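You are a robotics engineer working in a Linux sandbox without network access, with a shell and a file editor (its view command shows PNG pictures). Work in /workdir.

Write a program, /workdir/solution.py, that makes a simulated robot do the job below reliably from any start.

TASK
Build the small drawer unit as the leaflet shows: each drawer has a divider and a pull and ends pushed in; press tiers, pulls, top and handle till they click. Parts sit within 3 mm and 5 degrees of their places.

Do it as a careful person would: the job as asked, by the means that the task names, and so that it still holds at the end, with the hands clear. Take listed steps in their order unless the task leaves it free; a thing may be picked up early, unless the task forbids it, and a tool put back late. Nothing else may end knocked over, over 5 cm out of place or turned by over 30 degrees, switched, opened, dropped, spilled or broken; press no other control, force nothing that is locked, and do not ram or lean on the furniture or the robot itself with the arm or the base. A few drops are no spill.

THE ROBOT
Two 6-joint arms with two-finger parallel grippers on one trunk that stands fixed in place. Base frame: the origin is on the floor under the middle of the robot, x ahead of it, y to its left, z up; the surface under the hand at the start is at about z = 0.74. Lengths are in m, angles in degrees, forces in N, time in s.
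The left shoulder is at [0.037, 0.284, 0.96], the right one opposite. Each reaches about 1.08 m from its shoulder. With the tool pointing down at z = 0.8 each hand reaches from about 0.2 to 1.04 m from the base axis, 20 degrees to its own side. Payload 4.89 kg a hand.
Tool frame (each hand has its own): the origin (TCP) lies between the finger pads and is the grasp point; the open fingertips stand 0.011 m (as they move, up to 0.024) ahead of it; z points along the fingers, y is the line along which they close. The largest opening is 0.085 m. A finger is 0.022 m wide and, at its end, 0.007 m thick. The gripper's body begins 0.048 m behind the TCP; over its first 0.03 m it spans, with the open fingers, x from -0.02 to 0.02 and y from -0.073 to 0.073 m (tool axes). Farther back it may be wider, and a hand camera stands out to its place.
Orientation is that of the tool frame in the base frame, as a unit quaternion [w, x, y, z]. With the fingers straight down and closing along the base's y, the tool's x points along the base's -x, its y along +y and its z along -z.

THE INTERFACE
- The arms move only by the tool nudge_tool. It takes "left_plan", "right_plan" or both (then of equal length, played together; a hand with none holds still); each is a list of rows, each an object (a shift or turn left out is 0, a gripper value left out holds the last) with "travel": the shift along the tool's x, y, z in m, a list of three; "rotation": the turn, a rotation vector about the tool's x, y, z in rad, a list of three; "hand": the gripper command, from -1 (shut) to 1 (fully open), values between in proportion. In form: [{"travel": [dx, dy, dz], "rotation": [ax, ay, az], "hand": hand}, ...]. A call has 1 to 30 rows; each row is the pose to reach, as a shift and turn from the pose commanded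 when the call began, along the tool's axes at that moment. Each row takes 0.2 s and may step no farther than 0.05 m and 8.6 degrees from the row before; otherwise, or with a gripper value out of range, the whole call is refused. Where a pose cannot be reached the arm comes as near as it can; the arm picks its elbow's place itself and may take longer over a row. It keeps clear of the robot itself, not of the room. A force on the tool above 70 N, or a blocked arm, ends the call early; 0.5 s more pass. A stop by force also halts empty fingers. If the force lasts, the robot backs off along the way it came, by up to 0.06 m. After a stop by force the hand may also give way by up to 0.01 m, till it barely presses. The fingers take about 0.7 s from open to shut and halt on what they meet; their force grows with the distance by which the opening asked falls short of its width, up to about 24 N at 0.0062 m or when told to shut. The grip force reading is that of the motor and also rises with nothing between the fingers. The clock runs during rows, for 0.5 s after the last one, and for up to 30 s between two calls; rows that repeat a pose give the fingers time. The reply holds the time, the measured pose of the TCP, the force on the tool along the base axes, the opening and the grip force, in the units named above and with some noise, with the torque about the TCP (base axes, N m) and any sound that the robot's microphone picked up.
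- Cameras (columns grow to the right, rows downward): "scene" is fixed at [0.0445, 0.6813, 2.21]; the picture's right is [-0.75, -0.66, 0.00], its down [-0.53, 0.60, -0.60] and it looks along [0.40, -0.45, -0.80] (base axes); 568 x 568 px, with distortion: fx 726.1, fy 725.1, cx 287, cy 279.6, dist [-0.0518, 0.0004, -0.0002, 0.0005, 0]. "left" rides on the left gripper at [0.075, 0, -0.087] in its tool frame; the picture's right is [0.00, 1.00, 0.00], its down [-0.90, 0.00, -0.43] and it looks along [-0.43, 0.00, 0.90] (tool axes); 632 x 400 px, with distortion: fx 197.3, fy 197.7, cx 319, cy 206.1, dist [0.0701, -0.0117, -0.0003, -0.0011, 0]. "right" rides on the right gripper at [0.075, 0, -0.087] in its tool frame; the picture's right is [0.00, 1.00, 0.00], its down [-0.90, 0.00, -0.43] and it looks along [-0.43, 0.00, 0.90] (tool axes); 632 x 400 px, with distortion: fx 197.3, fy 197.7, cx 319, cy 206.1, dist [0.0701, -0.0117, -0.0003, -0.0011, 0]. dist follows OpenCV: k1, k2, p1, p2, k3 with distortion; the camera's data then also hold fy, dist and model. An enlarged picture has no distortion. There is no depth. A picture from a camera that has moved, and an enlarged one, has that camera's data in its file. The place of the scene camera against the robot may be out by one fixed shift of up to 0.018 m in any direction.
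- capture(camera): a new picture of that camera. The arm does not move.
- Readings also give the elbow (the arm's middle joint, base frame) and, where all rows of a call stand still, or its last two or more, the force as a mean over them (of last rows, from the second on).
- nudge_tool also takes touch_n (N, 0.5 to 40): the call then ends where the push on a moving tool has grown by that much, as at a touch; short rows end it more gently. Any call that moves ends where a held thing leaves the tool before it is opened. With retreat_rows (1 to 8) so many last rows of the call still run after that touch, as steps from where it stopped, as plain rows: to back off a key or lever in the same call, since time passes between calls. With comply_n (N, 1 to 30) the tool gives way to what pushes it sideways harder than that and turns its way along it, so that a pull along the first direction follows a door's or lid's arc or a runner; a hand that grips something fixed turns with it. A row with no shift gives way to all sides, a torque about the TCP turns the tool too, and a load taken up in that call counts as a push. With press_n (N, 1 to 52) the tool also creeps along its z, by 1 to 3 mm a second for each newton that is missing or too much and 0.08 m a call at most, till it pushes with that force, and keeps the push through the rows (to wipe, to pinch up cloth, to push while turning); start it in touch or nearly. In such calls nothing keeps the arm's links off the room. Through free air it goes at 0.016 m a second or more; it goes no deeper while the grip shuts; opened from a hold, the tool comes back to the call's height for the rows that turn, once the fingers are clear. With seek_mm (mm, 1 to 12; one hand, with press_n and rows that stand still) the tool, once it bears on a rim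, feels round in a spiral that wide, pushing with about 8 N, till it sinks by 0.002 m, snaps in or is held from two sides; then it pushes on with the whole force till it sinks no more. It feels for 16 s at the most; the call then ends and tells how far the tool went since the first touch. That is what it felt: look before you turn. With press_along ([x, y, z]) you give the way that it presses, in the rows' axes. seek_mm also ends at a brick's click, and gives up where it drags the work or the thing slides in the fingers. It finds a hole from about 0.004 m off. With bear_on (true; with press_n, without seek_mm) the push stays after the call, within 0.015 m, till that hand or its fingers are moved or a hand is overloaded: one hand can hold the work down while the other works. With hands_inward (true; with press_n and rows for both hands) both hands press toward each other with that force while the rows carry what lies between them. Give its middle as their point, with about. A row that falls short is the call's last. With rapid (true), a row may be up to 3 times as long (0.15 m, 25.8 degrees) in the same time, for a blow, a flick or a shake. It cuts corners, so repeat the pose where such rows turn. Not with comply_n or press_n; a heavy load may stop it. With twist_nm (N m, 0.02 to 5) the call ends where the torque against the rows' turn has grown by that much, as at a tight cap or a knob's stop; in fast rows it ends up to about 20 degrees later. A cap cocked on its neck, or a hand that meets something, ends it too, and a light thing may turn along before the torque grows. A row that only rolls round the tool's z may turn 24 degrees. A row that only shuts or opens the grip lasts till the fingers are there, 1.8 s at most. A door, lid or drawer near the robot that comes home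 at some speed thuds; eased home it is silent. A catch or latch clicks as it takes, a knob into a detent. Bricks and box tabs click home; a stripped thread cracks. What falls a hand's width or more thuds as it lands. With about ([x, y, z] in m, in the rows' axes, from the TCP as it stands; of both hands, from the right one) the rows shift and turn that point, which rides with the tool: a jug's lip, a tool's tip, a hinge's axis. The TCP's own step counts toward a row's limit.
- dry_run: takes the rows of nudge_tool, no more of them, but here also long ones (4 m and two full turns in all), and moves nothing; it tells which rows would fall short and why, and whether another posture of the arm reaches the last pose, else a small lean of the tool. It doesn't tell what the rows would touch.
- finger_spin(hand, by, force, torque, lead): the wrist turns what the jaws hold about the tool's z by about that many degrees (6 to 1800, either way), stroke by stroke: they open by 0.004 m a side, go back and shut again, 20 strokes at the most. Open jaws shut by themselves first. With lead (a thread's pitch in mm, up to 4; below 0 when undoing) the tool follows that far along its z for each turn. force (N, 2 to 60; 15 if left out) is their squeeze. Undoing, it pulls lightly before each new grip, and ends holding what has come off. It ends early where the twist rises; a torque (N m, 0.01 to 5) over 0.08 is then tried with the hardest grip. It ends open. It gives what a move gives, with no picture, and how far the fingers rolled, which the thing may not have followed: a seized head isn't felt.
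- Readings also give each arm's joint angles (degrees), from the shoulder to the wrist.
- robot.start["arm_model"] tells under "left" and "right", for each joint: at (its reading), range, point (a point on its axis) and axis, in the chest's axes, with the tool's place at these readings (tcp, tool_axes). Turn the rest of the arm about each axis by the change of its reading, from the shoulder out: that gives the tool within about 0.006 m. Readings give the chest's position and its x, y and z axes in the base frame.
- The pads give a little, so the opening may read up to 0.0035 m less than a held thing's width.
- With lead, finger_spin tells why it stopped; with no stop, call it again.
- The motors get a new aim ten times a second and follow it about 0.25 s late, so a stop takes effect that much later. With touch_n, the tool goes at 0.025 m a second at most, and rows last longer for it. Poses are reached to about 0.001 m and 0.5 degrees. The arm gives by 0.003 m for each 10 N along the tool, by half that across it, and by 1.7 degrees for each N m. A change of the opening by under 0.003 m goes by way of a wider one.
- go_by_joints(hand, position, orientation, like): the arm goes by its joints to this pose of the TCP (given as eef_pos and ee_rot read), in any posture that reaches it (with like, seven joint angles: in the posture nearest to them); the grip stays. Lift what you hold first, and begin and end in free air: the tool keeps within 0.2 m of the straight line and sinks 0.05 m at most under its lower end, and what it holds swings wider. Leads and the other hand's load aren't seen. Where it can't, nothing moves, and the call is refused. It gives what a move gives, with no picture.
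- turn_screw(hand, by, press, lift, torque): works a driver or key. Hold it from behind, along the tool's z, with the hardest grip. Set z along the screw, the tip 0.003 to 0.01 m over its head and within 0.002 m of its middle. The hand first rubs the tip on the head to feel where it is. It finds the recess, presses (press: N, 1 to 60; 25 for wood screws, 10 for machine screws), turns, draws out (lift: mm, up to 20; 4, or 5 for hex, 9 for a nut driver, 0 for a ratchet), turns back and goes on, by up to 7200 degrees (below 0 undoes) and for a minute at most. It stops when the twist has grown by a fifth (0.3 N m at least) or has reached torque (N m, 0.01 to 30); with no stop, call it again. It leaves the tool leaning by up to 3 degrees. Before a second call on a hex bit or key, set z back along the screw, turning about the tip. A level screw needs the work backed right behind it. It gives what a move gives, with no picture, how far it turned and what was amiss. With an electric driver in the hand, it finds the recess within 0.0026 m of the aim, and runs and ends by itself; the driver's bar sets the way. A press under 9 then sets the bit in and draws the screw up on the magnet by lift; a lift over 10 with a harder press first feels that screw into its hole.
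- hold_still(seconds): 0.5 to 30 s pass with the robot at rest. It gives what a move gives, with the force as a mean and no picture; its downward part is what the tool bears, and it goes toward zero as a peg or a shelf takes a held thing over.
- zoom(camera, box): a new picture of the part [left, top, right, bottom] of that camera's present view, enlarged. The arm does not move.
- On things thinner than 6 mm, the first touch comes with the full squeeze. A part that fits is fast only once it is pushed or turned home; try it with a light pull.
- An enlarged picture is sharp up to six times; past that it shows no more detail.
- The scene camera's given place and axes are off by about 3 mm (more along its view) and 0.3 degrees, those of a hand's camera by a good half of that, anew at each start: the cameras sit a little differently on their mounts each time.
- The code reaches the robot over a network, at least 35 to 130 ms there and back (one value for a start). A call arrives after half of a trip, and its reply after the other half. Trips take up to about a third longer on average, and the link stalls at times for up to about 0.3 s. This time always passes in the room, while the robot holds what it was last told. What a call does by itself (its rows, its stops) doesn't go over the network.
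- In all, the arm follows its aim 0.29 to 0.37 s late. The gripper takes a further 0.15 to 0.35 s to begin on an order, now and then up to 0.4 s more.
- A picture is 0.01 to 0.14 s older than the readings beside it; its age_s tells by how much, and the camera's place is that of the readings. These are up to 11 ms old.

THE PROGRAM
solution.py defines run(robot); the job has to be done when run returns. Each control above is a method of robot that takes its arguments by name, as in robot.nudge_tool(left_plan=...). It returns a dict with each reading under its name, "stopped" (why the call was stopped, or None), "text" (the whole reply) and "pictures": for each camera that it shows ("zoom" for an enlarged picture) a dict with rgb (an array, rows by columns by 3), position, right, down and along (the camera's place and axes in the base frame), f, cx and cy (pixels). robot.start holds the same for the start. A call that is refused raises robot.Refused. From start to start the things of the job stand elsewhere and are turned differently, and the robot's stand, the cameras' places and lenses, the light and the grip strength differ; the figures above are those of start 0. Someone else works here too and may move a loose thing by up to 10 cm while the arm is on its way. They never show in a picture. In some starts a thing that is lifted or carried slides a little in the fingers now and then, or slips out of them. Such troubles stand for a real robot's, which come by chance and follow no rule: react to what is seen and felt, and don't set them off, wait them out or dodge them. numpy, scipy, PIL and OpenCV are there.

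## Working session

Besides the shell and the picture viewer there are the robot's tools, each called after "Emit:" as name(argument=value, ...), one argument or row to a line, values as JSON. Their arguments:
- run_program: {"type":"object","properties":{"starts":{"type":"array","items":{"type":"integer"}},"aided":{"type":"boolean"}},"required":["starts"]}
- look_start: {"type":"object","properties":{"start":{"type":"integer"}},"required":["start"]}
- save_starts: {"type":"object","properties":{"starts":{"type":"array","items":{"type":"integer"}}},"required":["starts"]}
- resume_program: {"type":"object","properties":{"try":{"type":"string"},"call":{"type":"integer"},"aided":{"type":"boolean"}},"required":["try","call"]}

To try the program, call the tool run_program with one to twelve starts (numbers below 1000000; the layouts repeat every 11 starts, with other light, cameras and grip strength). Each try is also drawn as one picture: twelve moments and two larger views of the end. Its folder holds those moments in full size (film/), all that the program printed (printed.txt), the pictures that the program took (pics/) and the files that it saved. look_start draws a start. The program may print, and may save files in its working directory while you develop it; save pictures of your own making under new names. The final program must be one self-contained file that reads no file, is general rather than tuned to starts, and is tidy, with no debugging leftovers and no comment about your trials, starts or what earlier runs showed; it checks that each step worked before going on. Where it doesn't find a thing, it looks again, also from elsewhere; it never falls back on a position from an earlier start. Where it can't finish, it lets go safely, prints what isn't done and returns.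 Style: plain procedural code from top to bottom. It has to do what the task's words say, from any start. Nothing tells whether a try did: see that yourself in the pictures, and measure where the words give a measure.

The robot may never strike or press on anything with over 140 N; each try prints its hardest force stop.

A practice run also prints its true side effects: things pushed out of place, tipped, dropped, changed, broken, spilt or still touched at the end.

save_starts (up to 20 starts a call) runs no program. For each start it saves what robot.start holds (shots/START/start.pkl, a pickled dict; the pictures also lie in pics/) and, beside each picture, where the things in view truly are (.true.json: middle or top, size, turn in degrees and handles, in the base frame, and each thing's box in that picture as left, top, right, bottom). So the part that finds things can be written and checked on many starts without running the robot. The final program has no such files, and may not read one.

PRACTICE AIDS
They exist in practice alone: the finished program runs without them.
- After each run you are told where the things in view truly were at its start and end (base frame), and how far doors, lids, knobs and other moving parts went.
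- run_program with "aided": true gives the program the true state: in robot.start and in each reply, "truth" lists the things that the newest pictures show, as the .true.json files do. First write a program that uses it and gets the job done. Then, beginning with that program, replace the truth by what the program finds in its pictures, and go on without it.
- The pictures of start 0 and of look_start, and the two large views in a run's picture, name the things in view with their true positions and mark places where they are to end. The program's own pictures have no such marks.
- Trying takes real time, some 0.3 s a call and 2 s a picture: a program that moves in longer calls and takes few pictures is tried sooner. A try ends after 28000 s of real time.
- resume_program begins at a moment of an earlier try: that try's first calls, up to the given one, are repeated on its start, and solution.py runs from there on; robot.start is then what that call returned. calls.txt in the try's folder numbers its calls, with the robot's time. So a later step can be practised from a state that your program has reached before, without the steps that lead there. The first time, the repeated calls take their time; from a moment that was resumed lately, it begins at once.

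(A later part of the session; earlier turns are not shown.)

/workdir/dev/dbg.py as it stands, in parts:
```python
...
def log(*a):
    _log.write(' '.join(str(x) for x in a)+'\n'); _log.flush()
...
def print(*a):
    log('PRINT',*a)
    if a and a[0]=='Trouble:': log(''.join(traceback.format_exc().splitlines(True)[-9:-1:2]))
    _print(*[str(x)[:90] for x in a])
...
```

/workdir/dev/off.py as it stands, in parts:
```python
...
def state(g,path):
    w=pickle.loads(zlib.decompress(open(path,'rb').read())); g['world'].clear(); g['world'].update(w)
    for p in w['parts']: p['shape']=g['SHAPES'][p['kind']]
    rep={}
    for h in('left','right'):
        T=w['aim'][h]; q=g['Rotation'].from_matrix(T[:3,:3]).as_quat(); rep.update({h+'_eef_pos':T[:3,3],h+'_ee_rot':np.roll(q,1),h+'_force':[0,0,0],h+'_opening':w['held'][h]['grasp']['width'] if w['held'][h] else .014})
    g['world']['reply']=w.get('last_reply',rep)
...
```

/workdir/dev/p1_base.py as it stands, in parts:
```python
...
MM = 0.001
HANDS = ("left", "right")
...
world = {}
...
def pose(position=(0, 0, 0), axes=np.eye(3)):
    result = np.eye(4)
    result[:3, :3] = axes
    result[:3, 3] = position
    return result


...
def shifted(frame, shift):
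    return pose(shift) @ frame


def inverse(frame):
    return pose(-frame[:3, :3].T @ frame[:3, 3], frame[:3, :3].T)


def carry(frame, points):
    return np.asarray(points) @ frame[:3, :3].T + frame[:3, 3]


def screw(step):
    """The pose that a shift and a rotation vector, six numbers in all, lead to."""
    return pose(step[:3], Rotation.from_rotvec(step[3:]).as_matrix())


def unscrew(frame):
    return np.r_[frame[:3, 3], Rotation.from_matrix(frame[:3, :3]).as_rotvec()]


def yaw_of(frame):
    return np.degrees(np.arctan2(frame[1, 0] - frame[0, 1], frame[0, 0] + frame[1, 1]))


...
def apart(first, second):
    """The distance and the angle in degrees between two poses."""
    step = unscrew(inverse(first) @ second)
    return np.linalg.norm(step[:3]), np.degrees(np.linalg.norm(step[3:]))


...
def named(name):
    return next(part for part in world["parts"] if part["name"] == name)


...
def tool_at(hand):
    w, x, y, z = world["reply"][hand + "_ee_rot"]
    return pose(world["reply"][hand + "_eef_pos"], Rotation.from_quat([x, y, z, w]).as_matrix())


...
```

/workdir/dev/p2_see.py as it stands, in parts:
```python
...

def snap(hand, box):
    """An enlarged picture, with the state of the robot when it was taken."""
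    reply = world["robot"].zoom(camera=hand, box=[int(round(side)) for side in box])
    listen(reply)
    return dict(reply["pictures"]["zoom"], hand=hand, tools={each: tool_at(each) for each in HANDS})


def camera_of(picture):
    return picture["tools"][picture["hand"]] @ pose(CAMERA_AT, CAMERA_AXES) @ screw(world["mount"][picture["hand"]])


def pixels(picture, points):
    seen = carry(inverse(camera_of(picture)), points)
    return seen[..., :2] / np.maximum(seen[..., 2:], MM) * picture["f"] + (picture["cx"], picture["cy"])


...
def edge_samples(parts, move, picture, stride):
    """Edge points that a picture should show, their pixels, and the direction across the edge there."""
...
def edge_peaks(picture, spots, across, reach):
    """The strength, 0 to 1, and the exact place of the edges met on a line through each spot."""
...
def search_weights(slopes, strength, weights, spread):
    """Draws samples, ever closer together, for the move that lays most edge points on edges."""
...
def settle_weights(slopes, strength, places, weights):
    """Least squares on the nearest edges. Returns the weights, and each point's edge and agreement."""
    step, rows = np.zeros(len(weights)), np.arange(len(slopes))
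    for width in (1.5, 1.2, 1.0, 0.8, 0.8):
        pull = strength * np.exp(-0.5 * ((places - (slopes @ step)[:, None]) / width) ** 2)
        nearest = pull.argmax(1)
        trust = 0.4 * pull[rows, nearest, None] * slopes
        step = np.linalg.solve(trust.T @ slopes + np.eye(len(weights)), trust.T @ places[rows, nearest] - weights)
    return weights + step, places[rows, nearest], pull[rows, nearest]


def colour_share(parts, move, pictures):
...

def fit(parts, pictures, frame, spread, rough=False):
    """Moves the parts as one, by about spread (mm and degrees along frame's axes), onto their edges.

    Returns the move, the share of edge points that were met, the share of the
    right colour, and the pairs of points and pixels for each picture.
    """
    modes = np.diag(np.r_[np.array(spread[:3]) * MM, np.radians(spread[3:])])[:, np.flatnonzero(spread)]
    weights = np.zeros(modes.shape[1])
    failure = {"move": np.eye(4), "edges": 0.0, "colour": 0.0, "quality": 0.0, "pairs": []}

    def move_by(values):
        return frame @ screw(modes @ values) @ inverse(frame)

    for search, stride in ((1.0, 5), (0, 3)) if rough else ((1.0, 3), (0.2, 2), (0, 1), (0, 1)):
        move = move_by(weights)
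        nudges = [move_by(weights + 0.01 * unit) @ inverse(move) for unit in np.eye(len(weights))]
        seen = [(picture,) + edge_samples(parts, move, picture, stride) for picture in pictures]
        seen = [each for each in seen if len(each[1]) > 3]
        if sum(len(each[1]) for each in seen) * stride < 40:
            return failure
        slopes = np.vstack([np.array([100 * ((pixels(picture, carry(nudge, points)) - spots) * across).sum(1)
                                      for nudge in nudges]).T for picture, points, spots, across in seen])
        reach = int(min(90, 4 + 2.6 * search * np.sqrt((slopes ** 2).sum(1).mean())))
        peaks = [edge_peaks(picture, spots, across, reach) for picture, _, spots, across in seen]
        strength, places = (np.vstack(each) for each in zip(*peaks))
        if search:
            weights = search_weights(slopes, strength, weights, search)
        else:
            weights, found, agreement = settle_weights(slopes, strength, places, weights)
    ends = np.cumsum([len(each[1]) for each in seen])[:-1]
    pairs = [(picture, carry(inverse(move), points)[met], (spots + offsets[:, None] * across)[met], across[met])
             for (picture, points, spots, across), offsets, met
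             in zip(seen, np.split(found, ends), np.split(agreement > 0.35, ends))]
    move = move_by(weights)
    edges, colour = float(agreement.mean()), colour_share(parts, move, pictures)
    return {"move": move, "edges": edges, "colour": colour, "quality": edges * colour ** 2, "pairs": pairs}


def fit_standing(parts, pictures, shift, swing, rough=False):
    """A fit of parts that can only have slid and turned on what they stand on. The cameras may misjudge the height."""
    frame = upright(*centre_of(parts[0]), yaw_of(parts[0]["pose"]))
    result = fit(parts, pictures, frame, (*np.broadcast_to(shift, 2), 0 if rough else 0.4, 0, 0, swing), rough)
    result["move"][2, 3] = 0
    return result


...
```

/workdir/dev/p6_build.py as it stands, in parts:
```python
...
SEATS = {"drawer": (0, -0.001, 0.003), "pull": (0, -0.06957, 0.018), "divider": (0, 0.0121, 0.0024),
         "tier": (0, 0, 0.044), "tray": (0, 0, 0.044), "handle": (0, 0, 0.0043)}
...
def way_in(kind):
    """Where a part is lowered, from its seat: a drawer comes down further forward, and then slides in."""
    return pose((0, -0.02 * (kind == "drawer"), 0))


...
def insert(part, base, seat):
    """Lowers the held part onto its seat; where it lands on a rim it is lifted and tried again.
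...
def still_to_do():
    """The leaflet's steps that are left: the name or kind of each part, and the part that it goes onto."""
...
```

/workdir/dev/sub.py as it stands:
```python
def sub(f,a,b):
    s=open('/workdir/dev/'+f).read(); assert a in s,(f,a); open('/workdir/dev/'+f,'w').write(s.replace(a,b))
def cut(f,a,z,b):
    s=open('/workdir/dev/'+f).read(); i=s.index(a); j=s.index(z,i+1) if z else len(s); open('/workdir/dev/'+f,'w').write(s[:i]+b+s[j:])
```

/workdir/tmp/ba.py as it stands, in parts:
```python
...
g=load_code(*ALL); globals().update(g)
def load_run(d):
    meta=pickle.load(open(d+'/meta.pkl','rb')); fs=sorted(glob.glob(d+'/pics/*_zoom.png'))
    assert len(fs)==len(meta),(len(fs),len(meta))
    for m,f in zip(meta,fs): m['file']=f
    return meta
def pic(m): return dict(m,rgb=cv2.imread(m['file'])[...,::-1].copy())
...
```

```bash
cd /workdir; cp -r dev tmp/dev_021; cat > tmp/ed.py <<'E'
import sys; sys.path.insert(0,'dev')
from sub import *
cut('p2_see.py','def fit(parts','def fit_standing','''def fit(parts, pictures, frame, spread, rough=False):
    """Moves the parts as one, by about spread (mm and degrees along frame's axes), onto their edges.

    Each picture may slide a little as well, since no camera's place is known exactly.
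    Returns the move, the share of edge points that were met, the share of the
    right colour, and the pairs of points and pixels for each picture.
    """
    modes = np.diag(np.r_[np.array(spread[:3]) * MM, np.radians(spread[3:])])[:, np.flatnonzero(spread)]
    weights, slides = np.zeros(modes.shape[1]), np.zeros((len(pictures), 2))
    plays = [picture["f"] * (PLAY[0] * MM / apart(camera_of(picture), frame)[0] + PLAY[1]) for picture in pictures]

    def move_by(values):
        return frame @ screw(modes @ values) @ inverse(frame)

    for search, stride in ((1.0, 5), (0, 3)) if rough else ((1.0, 3), (0.2, 2), (0, 1), (0, 1)):
        move = move_by(weights)
        nudges = [move_by(weights + 0.01 * unit) @ inverse(move) for unit in np.eye(len(weights))]
        seen, slopes = [], []
        for index, picture in enumerate(pictures):
            points, spots, across = edge_samples(parts, move, picture, stride)
            if len(points) > 3:
                seen.append((picture, points, spots + plays[index] * slides[index], across))
                slopes.append(np.c_[np.array([100 * ((pixels(picture, carry(nudge, points)) - spots) * across).sum(1) for nudge in nudges]).T,
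                                    np.kron(np.eye(len(pictures))[index], plays[index] * across)])
        if sum(len(each[1]) for each in seen) * stride < 40:
            return {"move": np.eye(4), "edges": 0.0, "colour": 0.0, "quality": 0.0, "pairs": []}
        slopes = np.vstack(slopes)
        reach = int(min(90, 5 + 2.6 * search * np.sqrt((slopes ** 2).sum(1).mean())))
        peaks = [edge_peaks(picture, spots, across, reach) for picture, _, spots, across in seen]
        strength, places = (np.vstack(each) for each in zip(*peaks))
        if search:
            weights = search_weights(slopes[:, :len(weights)], strength, weights, search)
        else:
            values, found, agreement = settle_weights(slopes, strength, places, np.r_[weights, slides.ravel()])
            weights, slides = values[:len(weights)], values[len(weights):].reshape(-1, 2)
    ends = np.cumsum([len(each[1]) for each in seen])[:-1]
    pairs = [(picture, carry(inverse(move), points)[met], (spots + offsets[:, None] * across)[met], across[met])
             for (picture, points, spots, across), offsets, met
             in zip(seen, np.split(found, ends), np.split(agreement > 0.35, ends))]
    move = move_by(weights)
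    edges, colour = float(agreement.mean()), colour_share(parts, move, pictures)
    return {"move": move, "edges": edges, "colour": colour, "quality": edges * colour ** 2, "pairs": pairs}


''')
sub('p2_see.py','for width in (1.5, 1.2, 1.0, 0.8, 0.8):','for width in WIDTHS:')
sub('p2_see.py','trust = 0.4 * pull','trust = TRUST * pull')
sub('p2_see.py','def snap(','PLAY=(0.25,0.0012); WIDTHS=(2.0,1.5,1.2,1.0,0.8,0.8); TRUST=0.4\ndef snap(')
E
python tmp/ed.py; cat > tmp/ev2.py <<'E'
import sys,re,ast; sys.path.insert(0,'tmp')
from ba import *
def cases(d):
    meta=load_run(d); L=open(d+'/log.txt').read().split('\n'); out=[]; cur=None
    for i,l in enumerate(L):
        if l.startswith('== state'): cur=dict(state=int(l.split()[2]),touch=[],d=d); out.append(cur)
        if l.startswith('>> pick_up'): a=ast.literal_eval(l[11:]); cur.update(name=a[0],hand=a[1],w=a[5])
        if l.startswith('>> set_down'): cur['down']=1
        if "'touch_n': 3" in l and L[i+1].startswith('<< guide'):
            cur['touch'].append((int(l.split()[0][1:]),np.array(ast.literal_eval(re.search(r'\] (\[.*?\])',l)[1]))*MM,ast.literal_eval(L[i+1][9:])))
    out=[c for c in out if c['touch'] and 'down' not in c and 'name' in c]
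    for c in out:
        c['pair']=[m for m in meta if m['call']<c['touch'][0][0]][-2:]; c['touch']=c['touch'][:2]
    return out
def setup(c):
    state(g,c['d']+'/state_%03d.pkl'%c['state']); wanted,base=still_to_do()[0]
    a=c['pair'][0]; part=named(c['name']); h=c['hand']
    for p,(n,T) in zip(world['parts'],a['parts']): p['pose']=T
    part.update(base=None,grip=inverse(a['tools'][h])@part['pose']); world['held'][h]=part; part['rough_grip']=part['grip']
    for k in HANDS:
        T=a['tools'][k]; q=Rotation.from_matrix(T[:3,:3]).as_quat(); world['reply'].update({k+'_eef_pos':T[:3,3],k+'_ee_rot':np.roll(q,1)})
    world['reply'][h+'_opening']=c['w']*MM
    return part,base,h,[pic(m) for m in c['pair']]
if __name__=='__main__':
  C=sum((cases(d) for d in sorted(glob.glob('runs/018*')+glob.glob('runs/021*'))),[]); C=[c for c in C if re.search(sys.argv[1],c['name'])]
  E=[]; _f=g['fit']
  def f2(*a,**k): r=_f(*a,**k); E.append(r['edges']); return r
  g['fit']=f2
  for v in sys.argv[2:]:
    exec(v,g); R={}; E.clear()
    for c in C:
        part,base,h,pics=setup(c); g0=part['grip']
        try: g['refit_in_hand'](h,pics)
        except RuntimeError: print('lost',c['d'],c['name']); continue
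        g['follow'](base,pics); d=unscrew(part['grip']@inverse(g0))
        for call,p,gd in c['touch']:
            rel=inverse(base['pose']@pose(SEATS[part['kind']])@way_in(part['kind']))@shifted(part['pose'],p-tool_at(h)[:3,3])
            ok=gd[2]-2<(10 if part['kind']=='divider' else 3.5)
            R.setdefault((part['kind'],ok),[]).append(np.r_[rel[:3,3]*1000,(yaw_of(rel)+90)%180-90,d[:3]*1000,np.degrees(d[3:])])
    print(v,'edges %.3f'%np.mean(E),len(E))
    for k in sorted(R): A=np.array(R[k]); print('  ',k,len(A),'mean',A.mean(0)[:3].round(1),'std',A.std(0)[:4].round(2),'grip',np.sqrt((A[:,4:]**2).mean(0)).round(1),flush=True)
E
(python tmp/ev2.py "divider" "PLAY=(1e-6,1e-9)" "PLAY=(0.25,0.0012)" "PLAY=(0.5,0.002)" "TRUST=0.1" > tmp/o1 2>&1 &); python tmp/ev2.py "tier|tray|handle|pull" "PLAY=(1e-6,1e-9)" "PLAY=(0.25,0.0012)" "PLAY=(0.5,0.002)" > tmp/o2 2>&1; cat tmp/o1 tmp/o2
```

```text
PLAY=(1e-6,1e-9) edges 0.671 70
   ('divider', False) 22 mean [-0.8  0.8 33.8] std [0.95 0.66 1.11 0.24] grip [0.8 0.3 1.5 0.8 1.2 0.2]
   ('divider', True) 14 mean [-0.5  0.6  1.7] std [0.75 1.01 0.95 0.32] grip [0.5 0.3 0.7 0.8 0.7 0.2]
PLAY=(0.25,0.0012) edges 0.712 69
   ('divider', False) 22 mean [-0.5  0.9 33.5] std [0.97 0.61 0.92 0.24] grip [0.5 0.2 1.  0.8 1.2 0.2]
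   ('divider', True) 14 mean [-0.3  0.9  1.3] std [0.8  0.93 0.94 0.33] grip [0.5 0.2 0.9 0.8 0.7 0.2]
PLAY=(0.5,0.002) edges 0.715 69
   ('divider', False) 22 mean [-0.4  1.1 33.1] std [1.05 0.68 1.02 0.21] grip [0.5 0.2 0.8 0.8 1.1 0.2]
   ('divider', True) 14 mean [-0.3  1.   0.9] std [1.02 0.86 0.86 0.32] grip [0.4 0.2 1.1 0.8 0.6 0.2]
TRUST=0.1 edges 0.702 70
   ('divider', False) 22 mean [-0.5  0.8 33.5] std [1.01 0.57 0.98 0.14] grip [0.5 0.2 0.6 0.6 1.  0.2]
   ('divider', True) 14 mean [-0.4  0.7  1.5] std [0.93 0.88 0.73 0.29] grip [0.3 0.2 0.5 0.7 0.7 0.2]
PLAY=(1e-6,1e-9) edges 0.657 129
   ('handle', False) 8 mean [ 1.  -1.5  7.8] std [1.3  0.5  0.69 0.32] grip [1.1 0.4 0.9 1.  1.7 0.3]
   ('handle', True) 3 mean [-0.1 -1.   1.1] std [0.26 0.32 0.3  0.27] grip [1.1 0.1 1.3 0.3 1.7 0.3]
   ('pull', False) 2 mean [-0.4 -0.2  9.9] std [0.55 0.5  0.   0.  ] grip [1.5 0.2 1.5 0.4 2.2 0.1]
   ('pull', True) 22 mean [-0.1  0.2  0.7] std [0.87 0.5  0.43 0.53] grip [0.8 0.2 1.1 0.5 0.7 0.4]
   ('tier', False) 2 mean [0.1 0.  4.8] std [0.04 0.81 0.16 0.13] grip [0.6 0.5 0.7 0.1 0.1 0.1]
   ('tier', True) 15 mean [0.2 0.1 0.9] std [0.53 0.45 0.65 0.27] grip [0.9 0.2 0.6 0.2 0.1 0.1]
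   ('tray', False) 8 mean [0.2 0.1 3.8] std [0.55 0.51 0.44 0.13] grip [0.8 0.4 1.  0.6 0.1 0. ]
   ('tray', True) 5 mean [ 0.4 -0.2  0.3] std [0.23 0.22 0.57 0.17] grip [1.  0.4 1.1 0.7 0.1 0. ]
PLAY=(0.25,0.0012) edges 0.691 127
   ('handle', False) 8 mean [ 0.7 -1.   7.8] std [1.42 0.72 0.59 0.25] grip [1.  0.2 1.  0.7 1.6 0.3]
   ('handle', True) 3 mean [-0.2 -1.2  0.9] std [0.17 0.74 0.17 0.17] grip [0.9 0.1 1.5 0.2 1.9 0.3]
   ('pull', False) 2 mean [ 2.3  0.7 10.2] std [0.55 0.5  0.   0.  ] grip [1.4 0.  1.4 0.1 0.  0.1]
   ('pull', True) 22 mean [-0.   0.1  0.5] std [1.05 0.49 0.41 0.45] grip [0.8 0.1 1.2 0.5 0.8 0.4]
   ('tier', False) 2 mean [-0.1 -0.1  4.6] std [0.05 0.95 0.21 0.12] grip [0.7 0.1 0.7 0.3 0.2 0.1]
   ('tier', True) 15 mean [-0.1 -0.1  0.6] std [0.64 0.53 0.67 0.28] grip [0.8 0.2 0.6 0.2 0.2 0.1]
   ('tray', False) 8 mean [0.1 0.  3.9] std [0.64 0.7  0.32 0.14] grip [0.8 0.2 0.9 0.7 0.1 0. ]
   ('tray', True) 5 mean [ 0.3 -0.4  0.2] std [0.29 0.27 0.31 0.2 ] grip [1.  0.2 1.2 0.7 0.1 0.1]
PLAY=(0.5,0.002) edges 0.694 127
   ('handle', False) 8 mean [ 0.6 -1.   7.9] std [1.67 0.87 0.5  0.22] grip [0.9 0.2 0.9 0.7 1.6 0.2]
   ('handle', True) 3 mean [-0.5 -1.5  0.9] std [0.18 0.95 0.18 0.13] grip [0.8 0.1 1.5 0.3 1.9 0.3]
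   ('pull', False) 2 mean [ 2.7  1.7 10.2] std [0.55 0.5  0.   0.  ] grip [1.5 0.  1.4 0.  0.2 0. ]
   ('pull', True) 22 mean [-0.1 -0.   0.3] std [1.13 0.56 0.4  0.44] grip [0.7 0.1 1.2 0.4 0.8 0.4]
   ('tier', False) 2 mean [-0.3 -0.2  4.5] std [0.07 0.9  0.27 0.13] grip [0.8 0.1 0.8 0.3 0.3 0.1]
   ('tier', True) 15 mean [-0.  -0.2  0.6] std [0.68 0.6  0.69 0.33] grip [0.9 0.2 0.6 0.3 0.2 0.1]
   ('tray', False) 8 mean [-0.   0.   3.9] std [0.72 0.77 0.38 0.14] grip [0.9 0.2 0.9 0.7 0.1 0. ]
   ('tray', True) 5 mean [ 0.2 -0.4  0.2] std [0.33 0.43 0.29 0.2 ] grip [0.9 0.2 1.1 0.7 0.1 0. ]
```

```bash
cd /workdir && wc -l dev/*.py && cat dev/p1_base.py
```

```text
    42 dev/base0.py
    11 dev/build.py
   123 dev/cad.py
    86 dev/dbg.py
    58 dev/e1.py
    17 dev/e2.py
    40 dev/e3.py
    21 dev/e4.py
    60 dev/e5.py
    58 dev/e6.py
    32 dev/e7.py
    11 dev/fit1.py
    13 dev/fit2.py
     8 dev/full.py
    61 dev/off.py
    17 dev/ortho.py
   419 dev/p1_base.py
   401 dev/p2_see.py
   234 dev/p3_move.py
    78 dev/p4_find.py
   148 dev/p5_job.py
   274 dev/p6_build.py
     4 dev/sub.py
  2216 total
"""Builds the small drawer unit of the leaflet.

The parts are found by matching their edges in the hand cameras' pictures. The
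grey tier is set where both arms reach it, and the other parts follow in the
leaflet's order. Poses are 4 x 4 matrices in the base frame; a part's own frame
lies at the middle of its underside, with its front toward -y.
"""
import functools
import itertools

import cv2
import numpy as np
from scipy import ndimage
from scipy.optimize import least_squares
from scipy.spatial.transform import Rotation

MM = 0.001
HANDS = ("left", "right")
SIDE = {"left": 1.0, "right": -1.0}
OTHER = {"left": "right", "right": "left"}
UP = np.array([0.0, 0.0, 1.0])
DOWN = np.diag([-1.0, 1.0, -1.0])
FULL_OPENING = 0.085
AREA = (0.54, 1.24, -0.66, 0.54)
LEAST_SPARE = 0.004
MAP_STEP = 0.005
MAP_HEIGHT = 0.27
SYMMETRIC = ("divider", "tray", "handle")
CAMERA_AT = np.array([0.075, 0.0, -0.087])
CAMERA_AXES = np.array([[0, 1, 0], [-0.9026, 0, -0.4305], [-0.4305, 0, 0.9026]]).T

world = {}


# ---------------------------------------------------------------- geometry

def turn(axis, degrees):
    return Rotation.from_rotvec(np.radians(degrees) * np.asarray(axis, float)).as_matrix()


def pose(position=(0, 0, 0), axes=np.eye(3)):
    result = np.eye(4)
    result[:3, :3] = axes
    result[:3, 3] = position
    return result


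def upright(x, y, z, yaw):
    return pose((x, y, z), turn(UP, yaw))


def shifted(frame, shift):
    return pose(shift) @ frame


def inverse(frame):
    return pose(-frame[:3, :3].T @ frame[:3, 3], frame[:3, :3].T)


def carry(frame, points):
    return np.asarray(points) @ frame[:3, :3].T + frame[:3, 3]


def screw(step):
    """The pose that a shift and a rotation vector, six numbers in all, lead to."""
    return pose(step[:3], Rotation.from_rotvec(step[3:]).as_matrix())


def unscrew(frame):
    return np.r_[frame[:3, 3], Rotation.from_matrix(frame[:3, :3]).as_rotvec()]


def yaw_of(frame):
    return np.degrees(np.arctan2(frame[1, 0] - frame[0, 1], frame[0, 0] + frame[1, 1]))


def lean_of(frame):
    return np.degrees(np.arccos(np.clip(frame[2, 2], -1, 1)))


def wrapped(degrees):
    return (degrees + 180) % 360 - 180


def apart(first, second):
    """The distance and the angle in degrees between two poses."""
    step = unscrew(inverse(first) @ second)
    return np.linalg.norm(step[:3]), np.degrees(np.linalg.norm(step[3:]))


def between(first, second, share):
    return first @ screw(share * unscrew(inverse(first) @ second))


def box_distance(points, boxes):
    """The distance of each point from the nearest box, below zero inside one."""
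    out = np.maximum(boxes[None, :, 0::2] - points[:, None], points[:, None] - boxes[None, :, 1::2])
    return (np.linalg.norm(np.maximum(out, 0), axis=2) + np.minimum(out.max(2), 0)).min(1)


def box_edges(box):
    edges = []
    for axis in range(3):
        for a in (0, 1):
            for b in (0, 1):
                end = np.zeros((2, 3))
                end[:, axis] = box[2 * axis:2 * axis + 2]
                end[:, (axis + 1) % 3] = box[2 * ((axis + 1) % 3) + a]
                end[:, (axis + 2) % 3] = box[2 * ((axis + 2) % 3) + b]
                edges.append(end)
    return edges


def box_skin(boxes, step):
    """Points all over the faces of the boxes."""
    points = []
    for box in boxes:
        ticks = [np.linspace(low, high, int((high - low) / step) + 2) for low, high in box.reshape(3, 2)]
        grid = np.stack(np.meshgrid(*ticks, indexing="ij"), -1).reshape(-1, 3)
        points.append(grid[((grid == box[0::2]) | (grid == box[1::2])).any(1)])
    return np.vstack(points)


# ------------------------------------------------------ shapes of the parts

def mirrored(boxes, axis):
    twins = np.array(boxes, float)
    twins[:, [2 * axis, 2 * axis + 1]] = -twins[:, [2 * axis + 1, 2 * axis]]
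    return [tuple(box) for box in boxes] + [tuple(box) for box in twins]


def arc(x, y, z, radius, start=0, end=360):
    angles = np.radians(np.arange(start, end + 1, 22.5))
    points = np.c_[x + radius * np.cos(angles), y + radius * np.sin(angles), z + 0 * angles]
    return list(zip(points[:-1], points[1:]))


def make_shape(boxes, cores=(), lines=(), rods=(), step=2.0, keep=None):
    """Edge samples of a part, from measures in mm.

    boxes show their creases, cores only hide things, lines are further edges,
    and rods (x, y, low, high, radius) are upright cylinders with an outline.
    """
    solid = np.array(list(boxes) + list(cores), float)
    edges = [(edge, 0, True) for box in boxes for edge in box_edges(box)]
    edges += [(np.array(line, float), 0, False) for line in lines]
    edges += [(np.array([(x, y, low), (x, y, high)], float), side * radius, False)
              for x, y, low, high, radius in rods for side in (-1, 1)]
    samples = []
    for (start, end), radius, crease in edges:
        length = np.linalg.norm(end - start)
        count = max(1, round(length / step))
        points = start + (end - start) * ((np.arange(count) + 0.5) / count)[:, None]
        along = (end - start) / length
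        if crease:
            u, v = np.roll(along, 1), np.roll(along, 2)
            filled = sum(box_distance(points + 0.02 * (a * u + b * v), solid) < 0 for a in (-1, 1) for b in (-1, 1))
            points = points[filled % 2 == 1]
        samples += [np.r_[point, along, radius] for point in points if keep is None or keep(point)]
    samples = np.random.default_rng(0).permutation(np.unique(np.round(samples, 4), axis=0))
    low, high = solid[:, 0::2].min(0) * MM, solid[:, 1::2].max(0) * MM
    return {"points": samples[:, :3] * MM, "along": samples[:, 3:6], "radius": samples[:, 6] * MM,
            "boxes": solid * MM, "skin": box_skin(solid * MM, 0.011), "low": low, "high": high,
            "middle": (low + high) / 2, "corners": box_skin(np.c_[low, high].reshape(1, 6), 1.0)}


def make_shapes():
    pegs = [(x, y) for x in (-52, 52) for y in (-59, 59)]
    tier = make_shape(
        [(-46, 46, -65, 62, 0, 3), (-46, 46, 62, 65, 0, 44)]
        + mirrored([(46, 49, -53, 53, 0, 44)] + mirrored([(46, 58, 53, 65, 0, 44)], 1), 0),
        cores=[(x - 2, x + 2, y - 2, y + 2, 44, 50) for x, y in pegs],
        rods=[(x, y, 44, 48, 2.9) for x, y in pegs])
    drawer = make_shape(
        [(-45, 45, -63, 63, 0, 2.4), (-42.6, 42.6, 60.6, 63, 2.4, 36), (-42.6, 42.6, -63, -60.6, 2.4, 26)]
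        + mirrored([(42.6, 45, -63, 63, 2.4, 36), (12.3, 42.6, -63, -60.6, 26, 36),
                    (38.6, 42.6, 7.9, 10.3, 2.4, 35), (38.6, 42.6, 13.9, 16.3, 2.4, 35)], 0),
        keep=lambda point: abs(point[2] - 2.4) > 0.1)
    pull = make_shape(
        [(-15.9, 15.9, 9.5, 12, 0, 18), (-11.9, 11.9, 6.1, 9.5, 8, 18), (-15.9, 15.9, 3.6, 6.1, 0, 18)],
        cores=[(-6.3, 6.3, -7, 3.6, 0, 17.7), (-4.4, 4.4, -10.6, -7, 0, 17.7)],
        lines=[line for z in (0, 17.8) for line in
               [((-6.9, 3.6, z), (-6.5, -6.5, z)), ((6.9, 3.6, z), (6.5, -6.5, z)), ((-1, -12, z), (1, -12, z))]
               + arc(-1, -6.5, z, 5.5, 180, 270) + arc(1, -6.5, z, 5.5, 270, 360)],
        rods=[(x, -6.5, 0.5, 17, 5.5) for x in (-1, 1)], step=0.8)
    divider = make_shape([(-41.8, 41.8, -1.45, 1.45, 0, 30)], step=1.2)
    tray = make_shape(
        [(-46, 46, -62, 62, 0, 3)] + mirrored([(-46, 46, 62, 65, 0, 16)], 1)
        + mirrored([(46, 49, -53, 53, 0, 16)] + mirrored([(46, 58, 53, 65, 0, 16)], 1), 0),
        cores=mirrored([(24, 36, -2.4, 2.4, 3, 13), (27.6, 32.4, -6, 6, 3, 13), (25.5, 34.5, -4.5, 4.5, 3, 13)], 0),
        lines=[line for x in (-30, 30) for radius in (6.55, 2.85) for line in arc(x, 0, 13.2, radius)],
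        rods=[(x, 0, 4, 13, 6.5) for x in (-30, 30)])
    handle = make_shape(
        [(-35.7, 35.7, -5.3, 5.3, 33, 40.4)],
        cores=mirrored([(26.3, 33.7, -3.7, 3.7, 9, 33), (28.3, 31.7, -1.7, 1.7, 0, 9)], 0),
        rods=[rod for x in (-30, 30) for rod in ((x, 0, 9.5, 32, 5.5), (x, 0, 2, 9, 2.5))], step=1.2)
    rack = make_shape([(-40, 40, -20, 130, 0, 16)])
    return {"tier": tier, "drawer": drawer, "pull": pull, "divider": divider, "tray": tray, "handle": handle, "rack": rack}


SHAPES = make_shapes()


def widened(shape, border):
    return shape["corners"] + border * np.sign(shape["corners"] - shape["middle"])


def tip_ahead(opening):
    """How far the fingertips stand ahead of the TCP."""
    return 0.0243 + 0.057 * (np.cos(np.arcsin(opening / 0.114 - 0.096)) - 1)


def gripper_boxes(opening):
    half, tip = opening / 2 / MM, tip_ahead(opening) / MM
    fingers = [(-8, 8, half, half + 7, tip - 5, tip), (-11, 11, half, half + 7, tip - 38, tip - 5),
               (-8, 8, half + 7, half + 14, tip - 40, tip - 7), (-14, 14, half, half + 32, tip - 56, tip - 39),
               (-20, 20, half / 2, 48 + half * 0.6, -66, tip - 56)]
    body = [(-20, 20, -64 - half / 4, 64 + half / 4, -100, -66), (-22, 22, -32, 32, -66, -48), (-40, 40, -42, 42, -150, -70),
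            (-66, -40, -22, 22, -135, -85), (60, 104, -22, 22, -128, -84)]
    return np.array(mirrored(fingers, 1) + body, float) * MM


# ------------------------------------------------------ what rests on what

def new_part(name, kind, colour):
    """A part of the job. It is placed once it belongs to the unit, and fast once it has clicked onto its base."""
    part = {"name": name, "kind": kind, "colour": colour, "shape": SHAPES[kind],
            "pose": None, "base": None, "placed": False, "fast": False}
    world["parts"].append(part)
    return part


def named(name):
    return next(part for part in world["parts"] if part["name"] == name)


def mounted_on(base):
    return [part for part in world["parts"] if part["base"] is base]


def holder_of(part):
    return next((hand for hand in HANDS if world["held"][hand] is part), None)


def centre_of(part):
    return carry(part["pose"], part["shape"]["middle"])


def put(part, place):
    """Notes where a part is, or None if that isn't known; what rests on it goes along."""
    part["pose"] = place
    for rider in mounted_on(part):
        put(rider, None if place is None else place @ rider["seat"])


def mount(part, base, seat):
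    part.update(base=base, seat=seat)
    put(part, None if base["pose"] is None else base["pose"] @ seat)


def with_riders(part, place, only_fast=False):
    """Copies of a part and of what rests on it, as they would stand with the part at that place."""
    return [dict(part, pose=place)] + [copy for rider in mounted_on(part) if rider["fast"] or not only_fast
                                       for copy in with_riders(rider, place @ rider["seat"], only_fast)]


def others_than(*parts):
    return [other for other in world["parts"] if other["pose"] is not None
            and all(other["name"] != part["name"] for part in parts if part is not None)]


# ---------------------------------------------------------------- the arms

def measure_arm(model, chest):
    """Link lengths of an arm, from the robot's own description."""
    point, axis = np.array(model["point"]), np.array(model["axis"])
    normal = axis[1]
    wrist = point[5] + axis[5] * ((point[6] - point[5]) @ axis[5])

    def length(vector):
        return np.linalg.norm(vector - normal * (vector @ normal))

    return {"base": np.r_[point[0, :2], point[1, 2]] + chest, "aside": (wrist - point[0]) @ normal,
            "upper": length(point[3] - point[1]), "fore": length(point[4] - point[3]),
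            "link": length(wrist - point[4]), "hand": np.linalg.norm(wrist - model["tcp"])}


def posture(hand, tool):
    """The reach left over at one or many tool poses, the wrist's roll in degrees, and the arm's joints."""
    arm = world["arms"][hand]
    wrist = tool[..., :3, 3] - arm["hand"] * tool[..., :3, 2]
    x, y = wrist[..., 0] - arm["base"][0], wrist[..., 1] - arm["base"][1]
    azimuth = np.arctan2(y, x) - np.arcsin(arm["aside"] / np.maximum(np.hypot(x, y), 0.2))
    normal = np.stack([-np.sin(azimuth), np.cos(azimuth), 0 * azimuth], -1)
    link = np.cross(tool[..., :3, 2], normal)
    link /= np.linalg.norm(link, axis=-1, keepdims=True)
    knuckle = wrist - arm["link"] * link
    span = knuckle - arm["aside"] * normal - arm["base"]
    stretch = np.linalg.norm(span, axis=-1, keepdims=True)
    roll = np.degrees(np.arctan2((link * tool[..., :3, 1]).sum(-1), -(link * tool[..., :3, 0]).sum(-1)))
    forward = np.minimum(arm["upper"], (stretch ** 2 + arm["upper"] ** 2 - arm["fore"] ** 2) / (2 * stretch))
    elbow = arm["base"] + (span * forward + np.cross(span, normal) * np.sqrt(arm["upper"] ** 2 - forward ** 2)) / stretch
    joints = [elbow, arm["base"] + span, knuckle, wrist, wrist + 0.1 * tool[..., :3, 2]]
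    return arm["upper"] + arm["fore"] - stretch[..., 0], roll, joints


def tool_at(hand):
    w, x, y, z = world["reply"][hand + "_ee_rot"]
    return pose(world["reply"][hand + "_eef_pos"], Rotation.from_quat([x, y, z, w]).as_matrix())


def opening_of(hand):
    return float(np.clip(world["reply"][hand + "_opening"], 0, FULL_OPENING))


def force_on(hand):
    reply = world["reply"]
    return np.array(reply.get(hand + "_mean force", reply[hand + "_force"]))


def listen(reply):
    world["clicks"] += any(sound in reply["text"].partition("heard:")[2] for sound in ("snap", "click"))


def note(reply):
    world["reply"] = reply
    for hand, part in world["held"].items():
        if part is not None:
            part["pose"] = tool_at(hand) @ part["grip"]
    listen(reply)


def play(paths, opening=None, **options):
    """Takes each hand through its list of poses, one a row. Returns why it stopped early, or None.

    Rows count from the commanded pose, which is not reported: it is kept as the
    hand's aim and drawn toward the readings by as much as it is in doubt.
    """
    count = max(len(path) for path in paths.values())
    count += count > 1 and not options
    paths = {hand: list(path) + [path[-1]] * (count - len(path)) for hand, path in paths.items()}
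    done = 0
    while done < count:
        size = 1
        while size < min(30, count - done) and all(
                apart(world["aim"][hand], path[done + size])[1] < 170 for hand, path in paths.items()):
            size += 1
        plans = {}
        for hand, path in paths.items():
            steps = [unscrew(inverse(world["aim"][hand]) @ tool) for tool in path[done:done + size]]
            plans[hand + "_plan"] = [{"travel": step[:3].tolist(), "rotation": step[3:].tolist()} for step in steps]
            if opening is not None:
                plans[hand + "_plan"][0]["hand"] = float(2 * opening / FULL_OPENING - 1)
        note(world["robot"].nudge_tool(**plans, **options))
        stopped = world["reply"]["stopped"]
        astray = [hand for hand, path in paths.items()
                  if not follow_aim(hand, [world["aim"][hand]] + path[done:done + size], stopped, options)]
        if stopped or astray:
            return stopped or "the arm fell short"
        done += size
    return None


def follow_aim(hand, path, stopped, options):
    """Updates a hand's aim after a call. Returns whether the aim is still known."""
    tool = tool_at(hand)
    aim = path[-1]
    if stopped and "lies on the row's line" in stopped:
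        dense = [between(a, b, share) for a, b in zip(path, path[1:]) for share in np.linspace(0, 1, 9)]
        aim = min(dense, key=lambda point: np.linalg.norm(point[:3, 3] - tool[:3, 3]))
        stopped = None
    distance, angle = apart(aim, tool)
    loaded = np.linalg.norm(force_on(hand)) > 2.5
    if stopped or distance > (0.03 if loaded else 0.007) or angle > 3:
        world["aim"][hand], world["doubt"][hand] = tool, (2 * MM) ** 2
        return False
    if apart(path[0], aim)[0] > MM and not loaded and not (options and world["reply"]["stopped"]):
        last_step = max(apart(a, b)[0] for a, b in zip(path[-3:], path[-3:][1:]))
        doubt = world["doubt"][hand] + (0.15 * MM + 0.002 * apart(path[0], aim)[0]) ** 2
        trust = doubt / (doubt + (0.55 * MM + 0.05 * last_step) ** 2)
        aim, world["doubt"][hand] = between(aim, tool, trust), (1 - trust) * doubt
    world["aim"][hand] = aim
    return True


def straight(start, goal, step=0.04, degrees=7.5):
    distance, angle = apart(start, goal)
    count = int(max(np.ceil(distance / step), np.ceil(angle / degrees), 1))
    return [between(start, goal, (k + 1) / count) for k in range(count)]


def go(hand, goal, step=0.04, **options):
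    return play({hand: straight(world["aim"][hand], goal, step)}, **options)


def set_fingers(hand, opening):
    return play({hand: [world["aim"][hand]]}, opening=opening)


def tool_axes(yaw, tilt=0.0):
    """Fingers down, turned by yaw and then tipped away from the camera's side by tilt."""
    return turn(UP, yaw) @ turn((0, -1, 0), tilt) @ DOWN


def viewing_pose(point, yaw, tilt, distance):
    axes = tool_axes(yaw, tilt)
    return pose(point - axes @ (CAMERA_AT + distance * CAMERA_AXES[:, 2]), axes)


def begin(robot):
    world.clear()
    start = robot.start
    world.update(robot=robot, reply=start, clicks=0, table=0.74, parts=[], held=dict.fromkeys(HANDS),
                 tint={}, rng=np.random.default_rng(0))
    world["arms"] = {hand: measure_arm(start["arm_model"][hand], np.array(start["chest position"])) for hand in HANDS}
    world["aim"] = {hand: tool_at(hand) for hand in HANDS}
    world["doubt"] = dict.fromkeys(HANDS, (0.4 * MM) ** 2)
    world["mount"] = {hand: np.zeros(6) for hand in HANDS}
    world["lens"] = {hand: start["pictures"][hand] for hand in HANDS}
```

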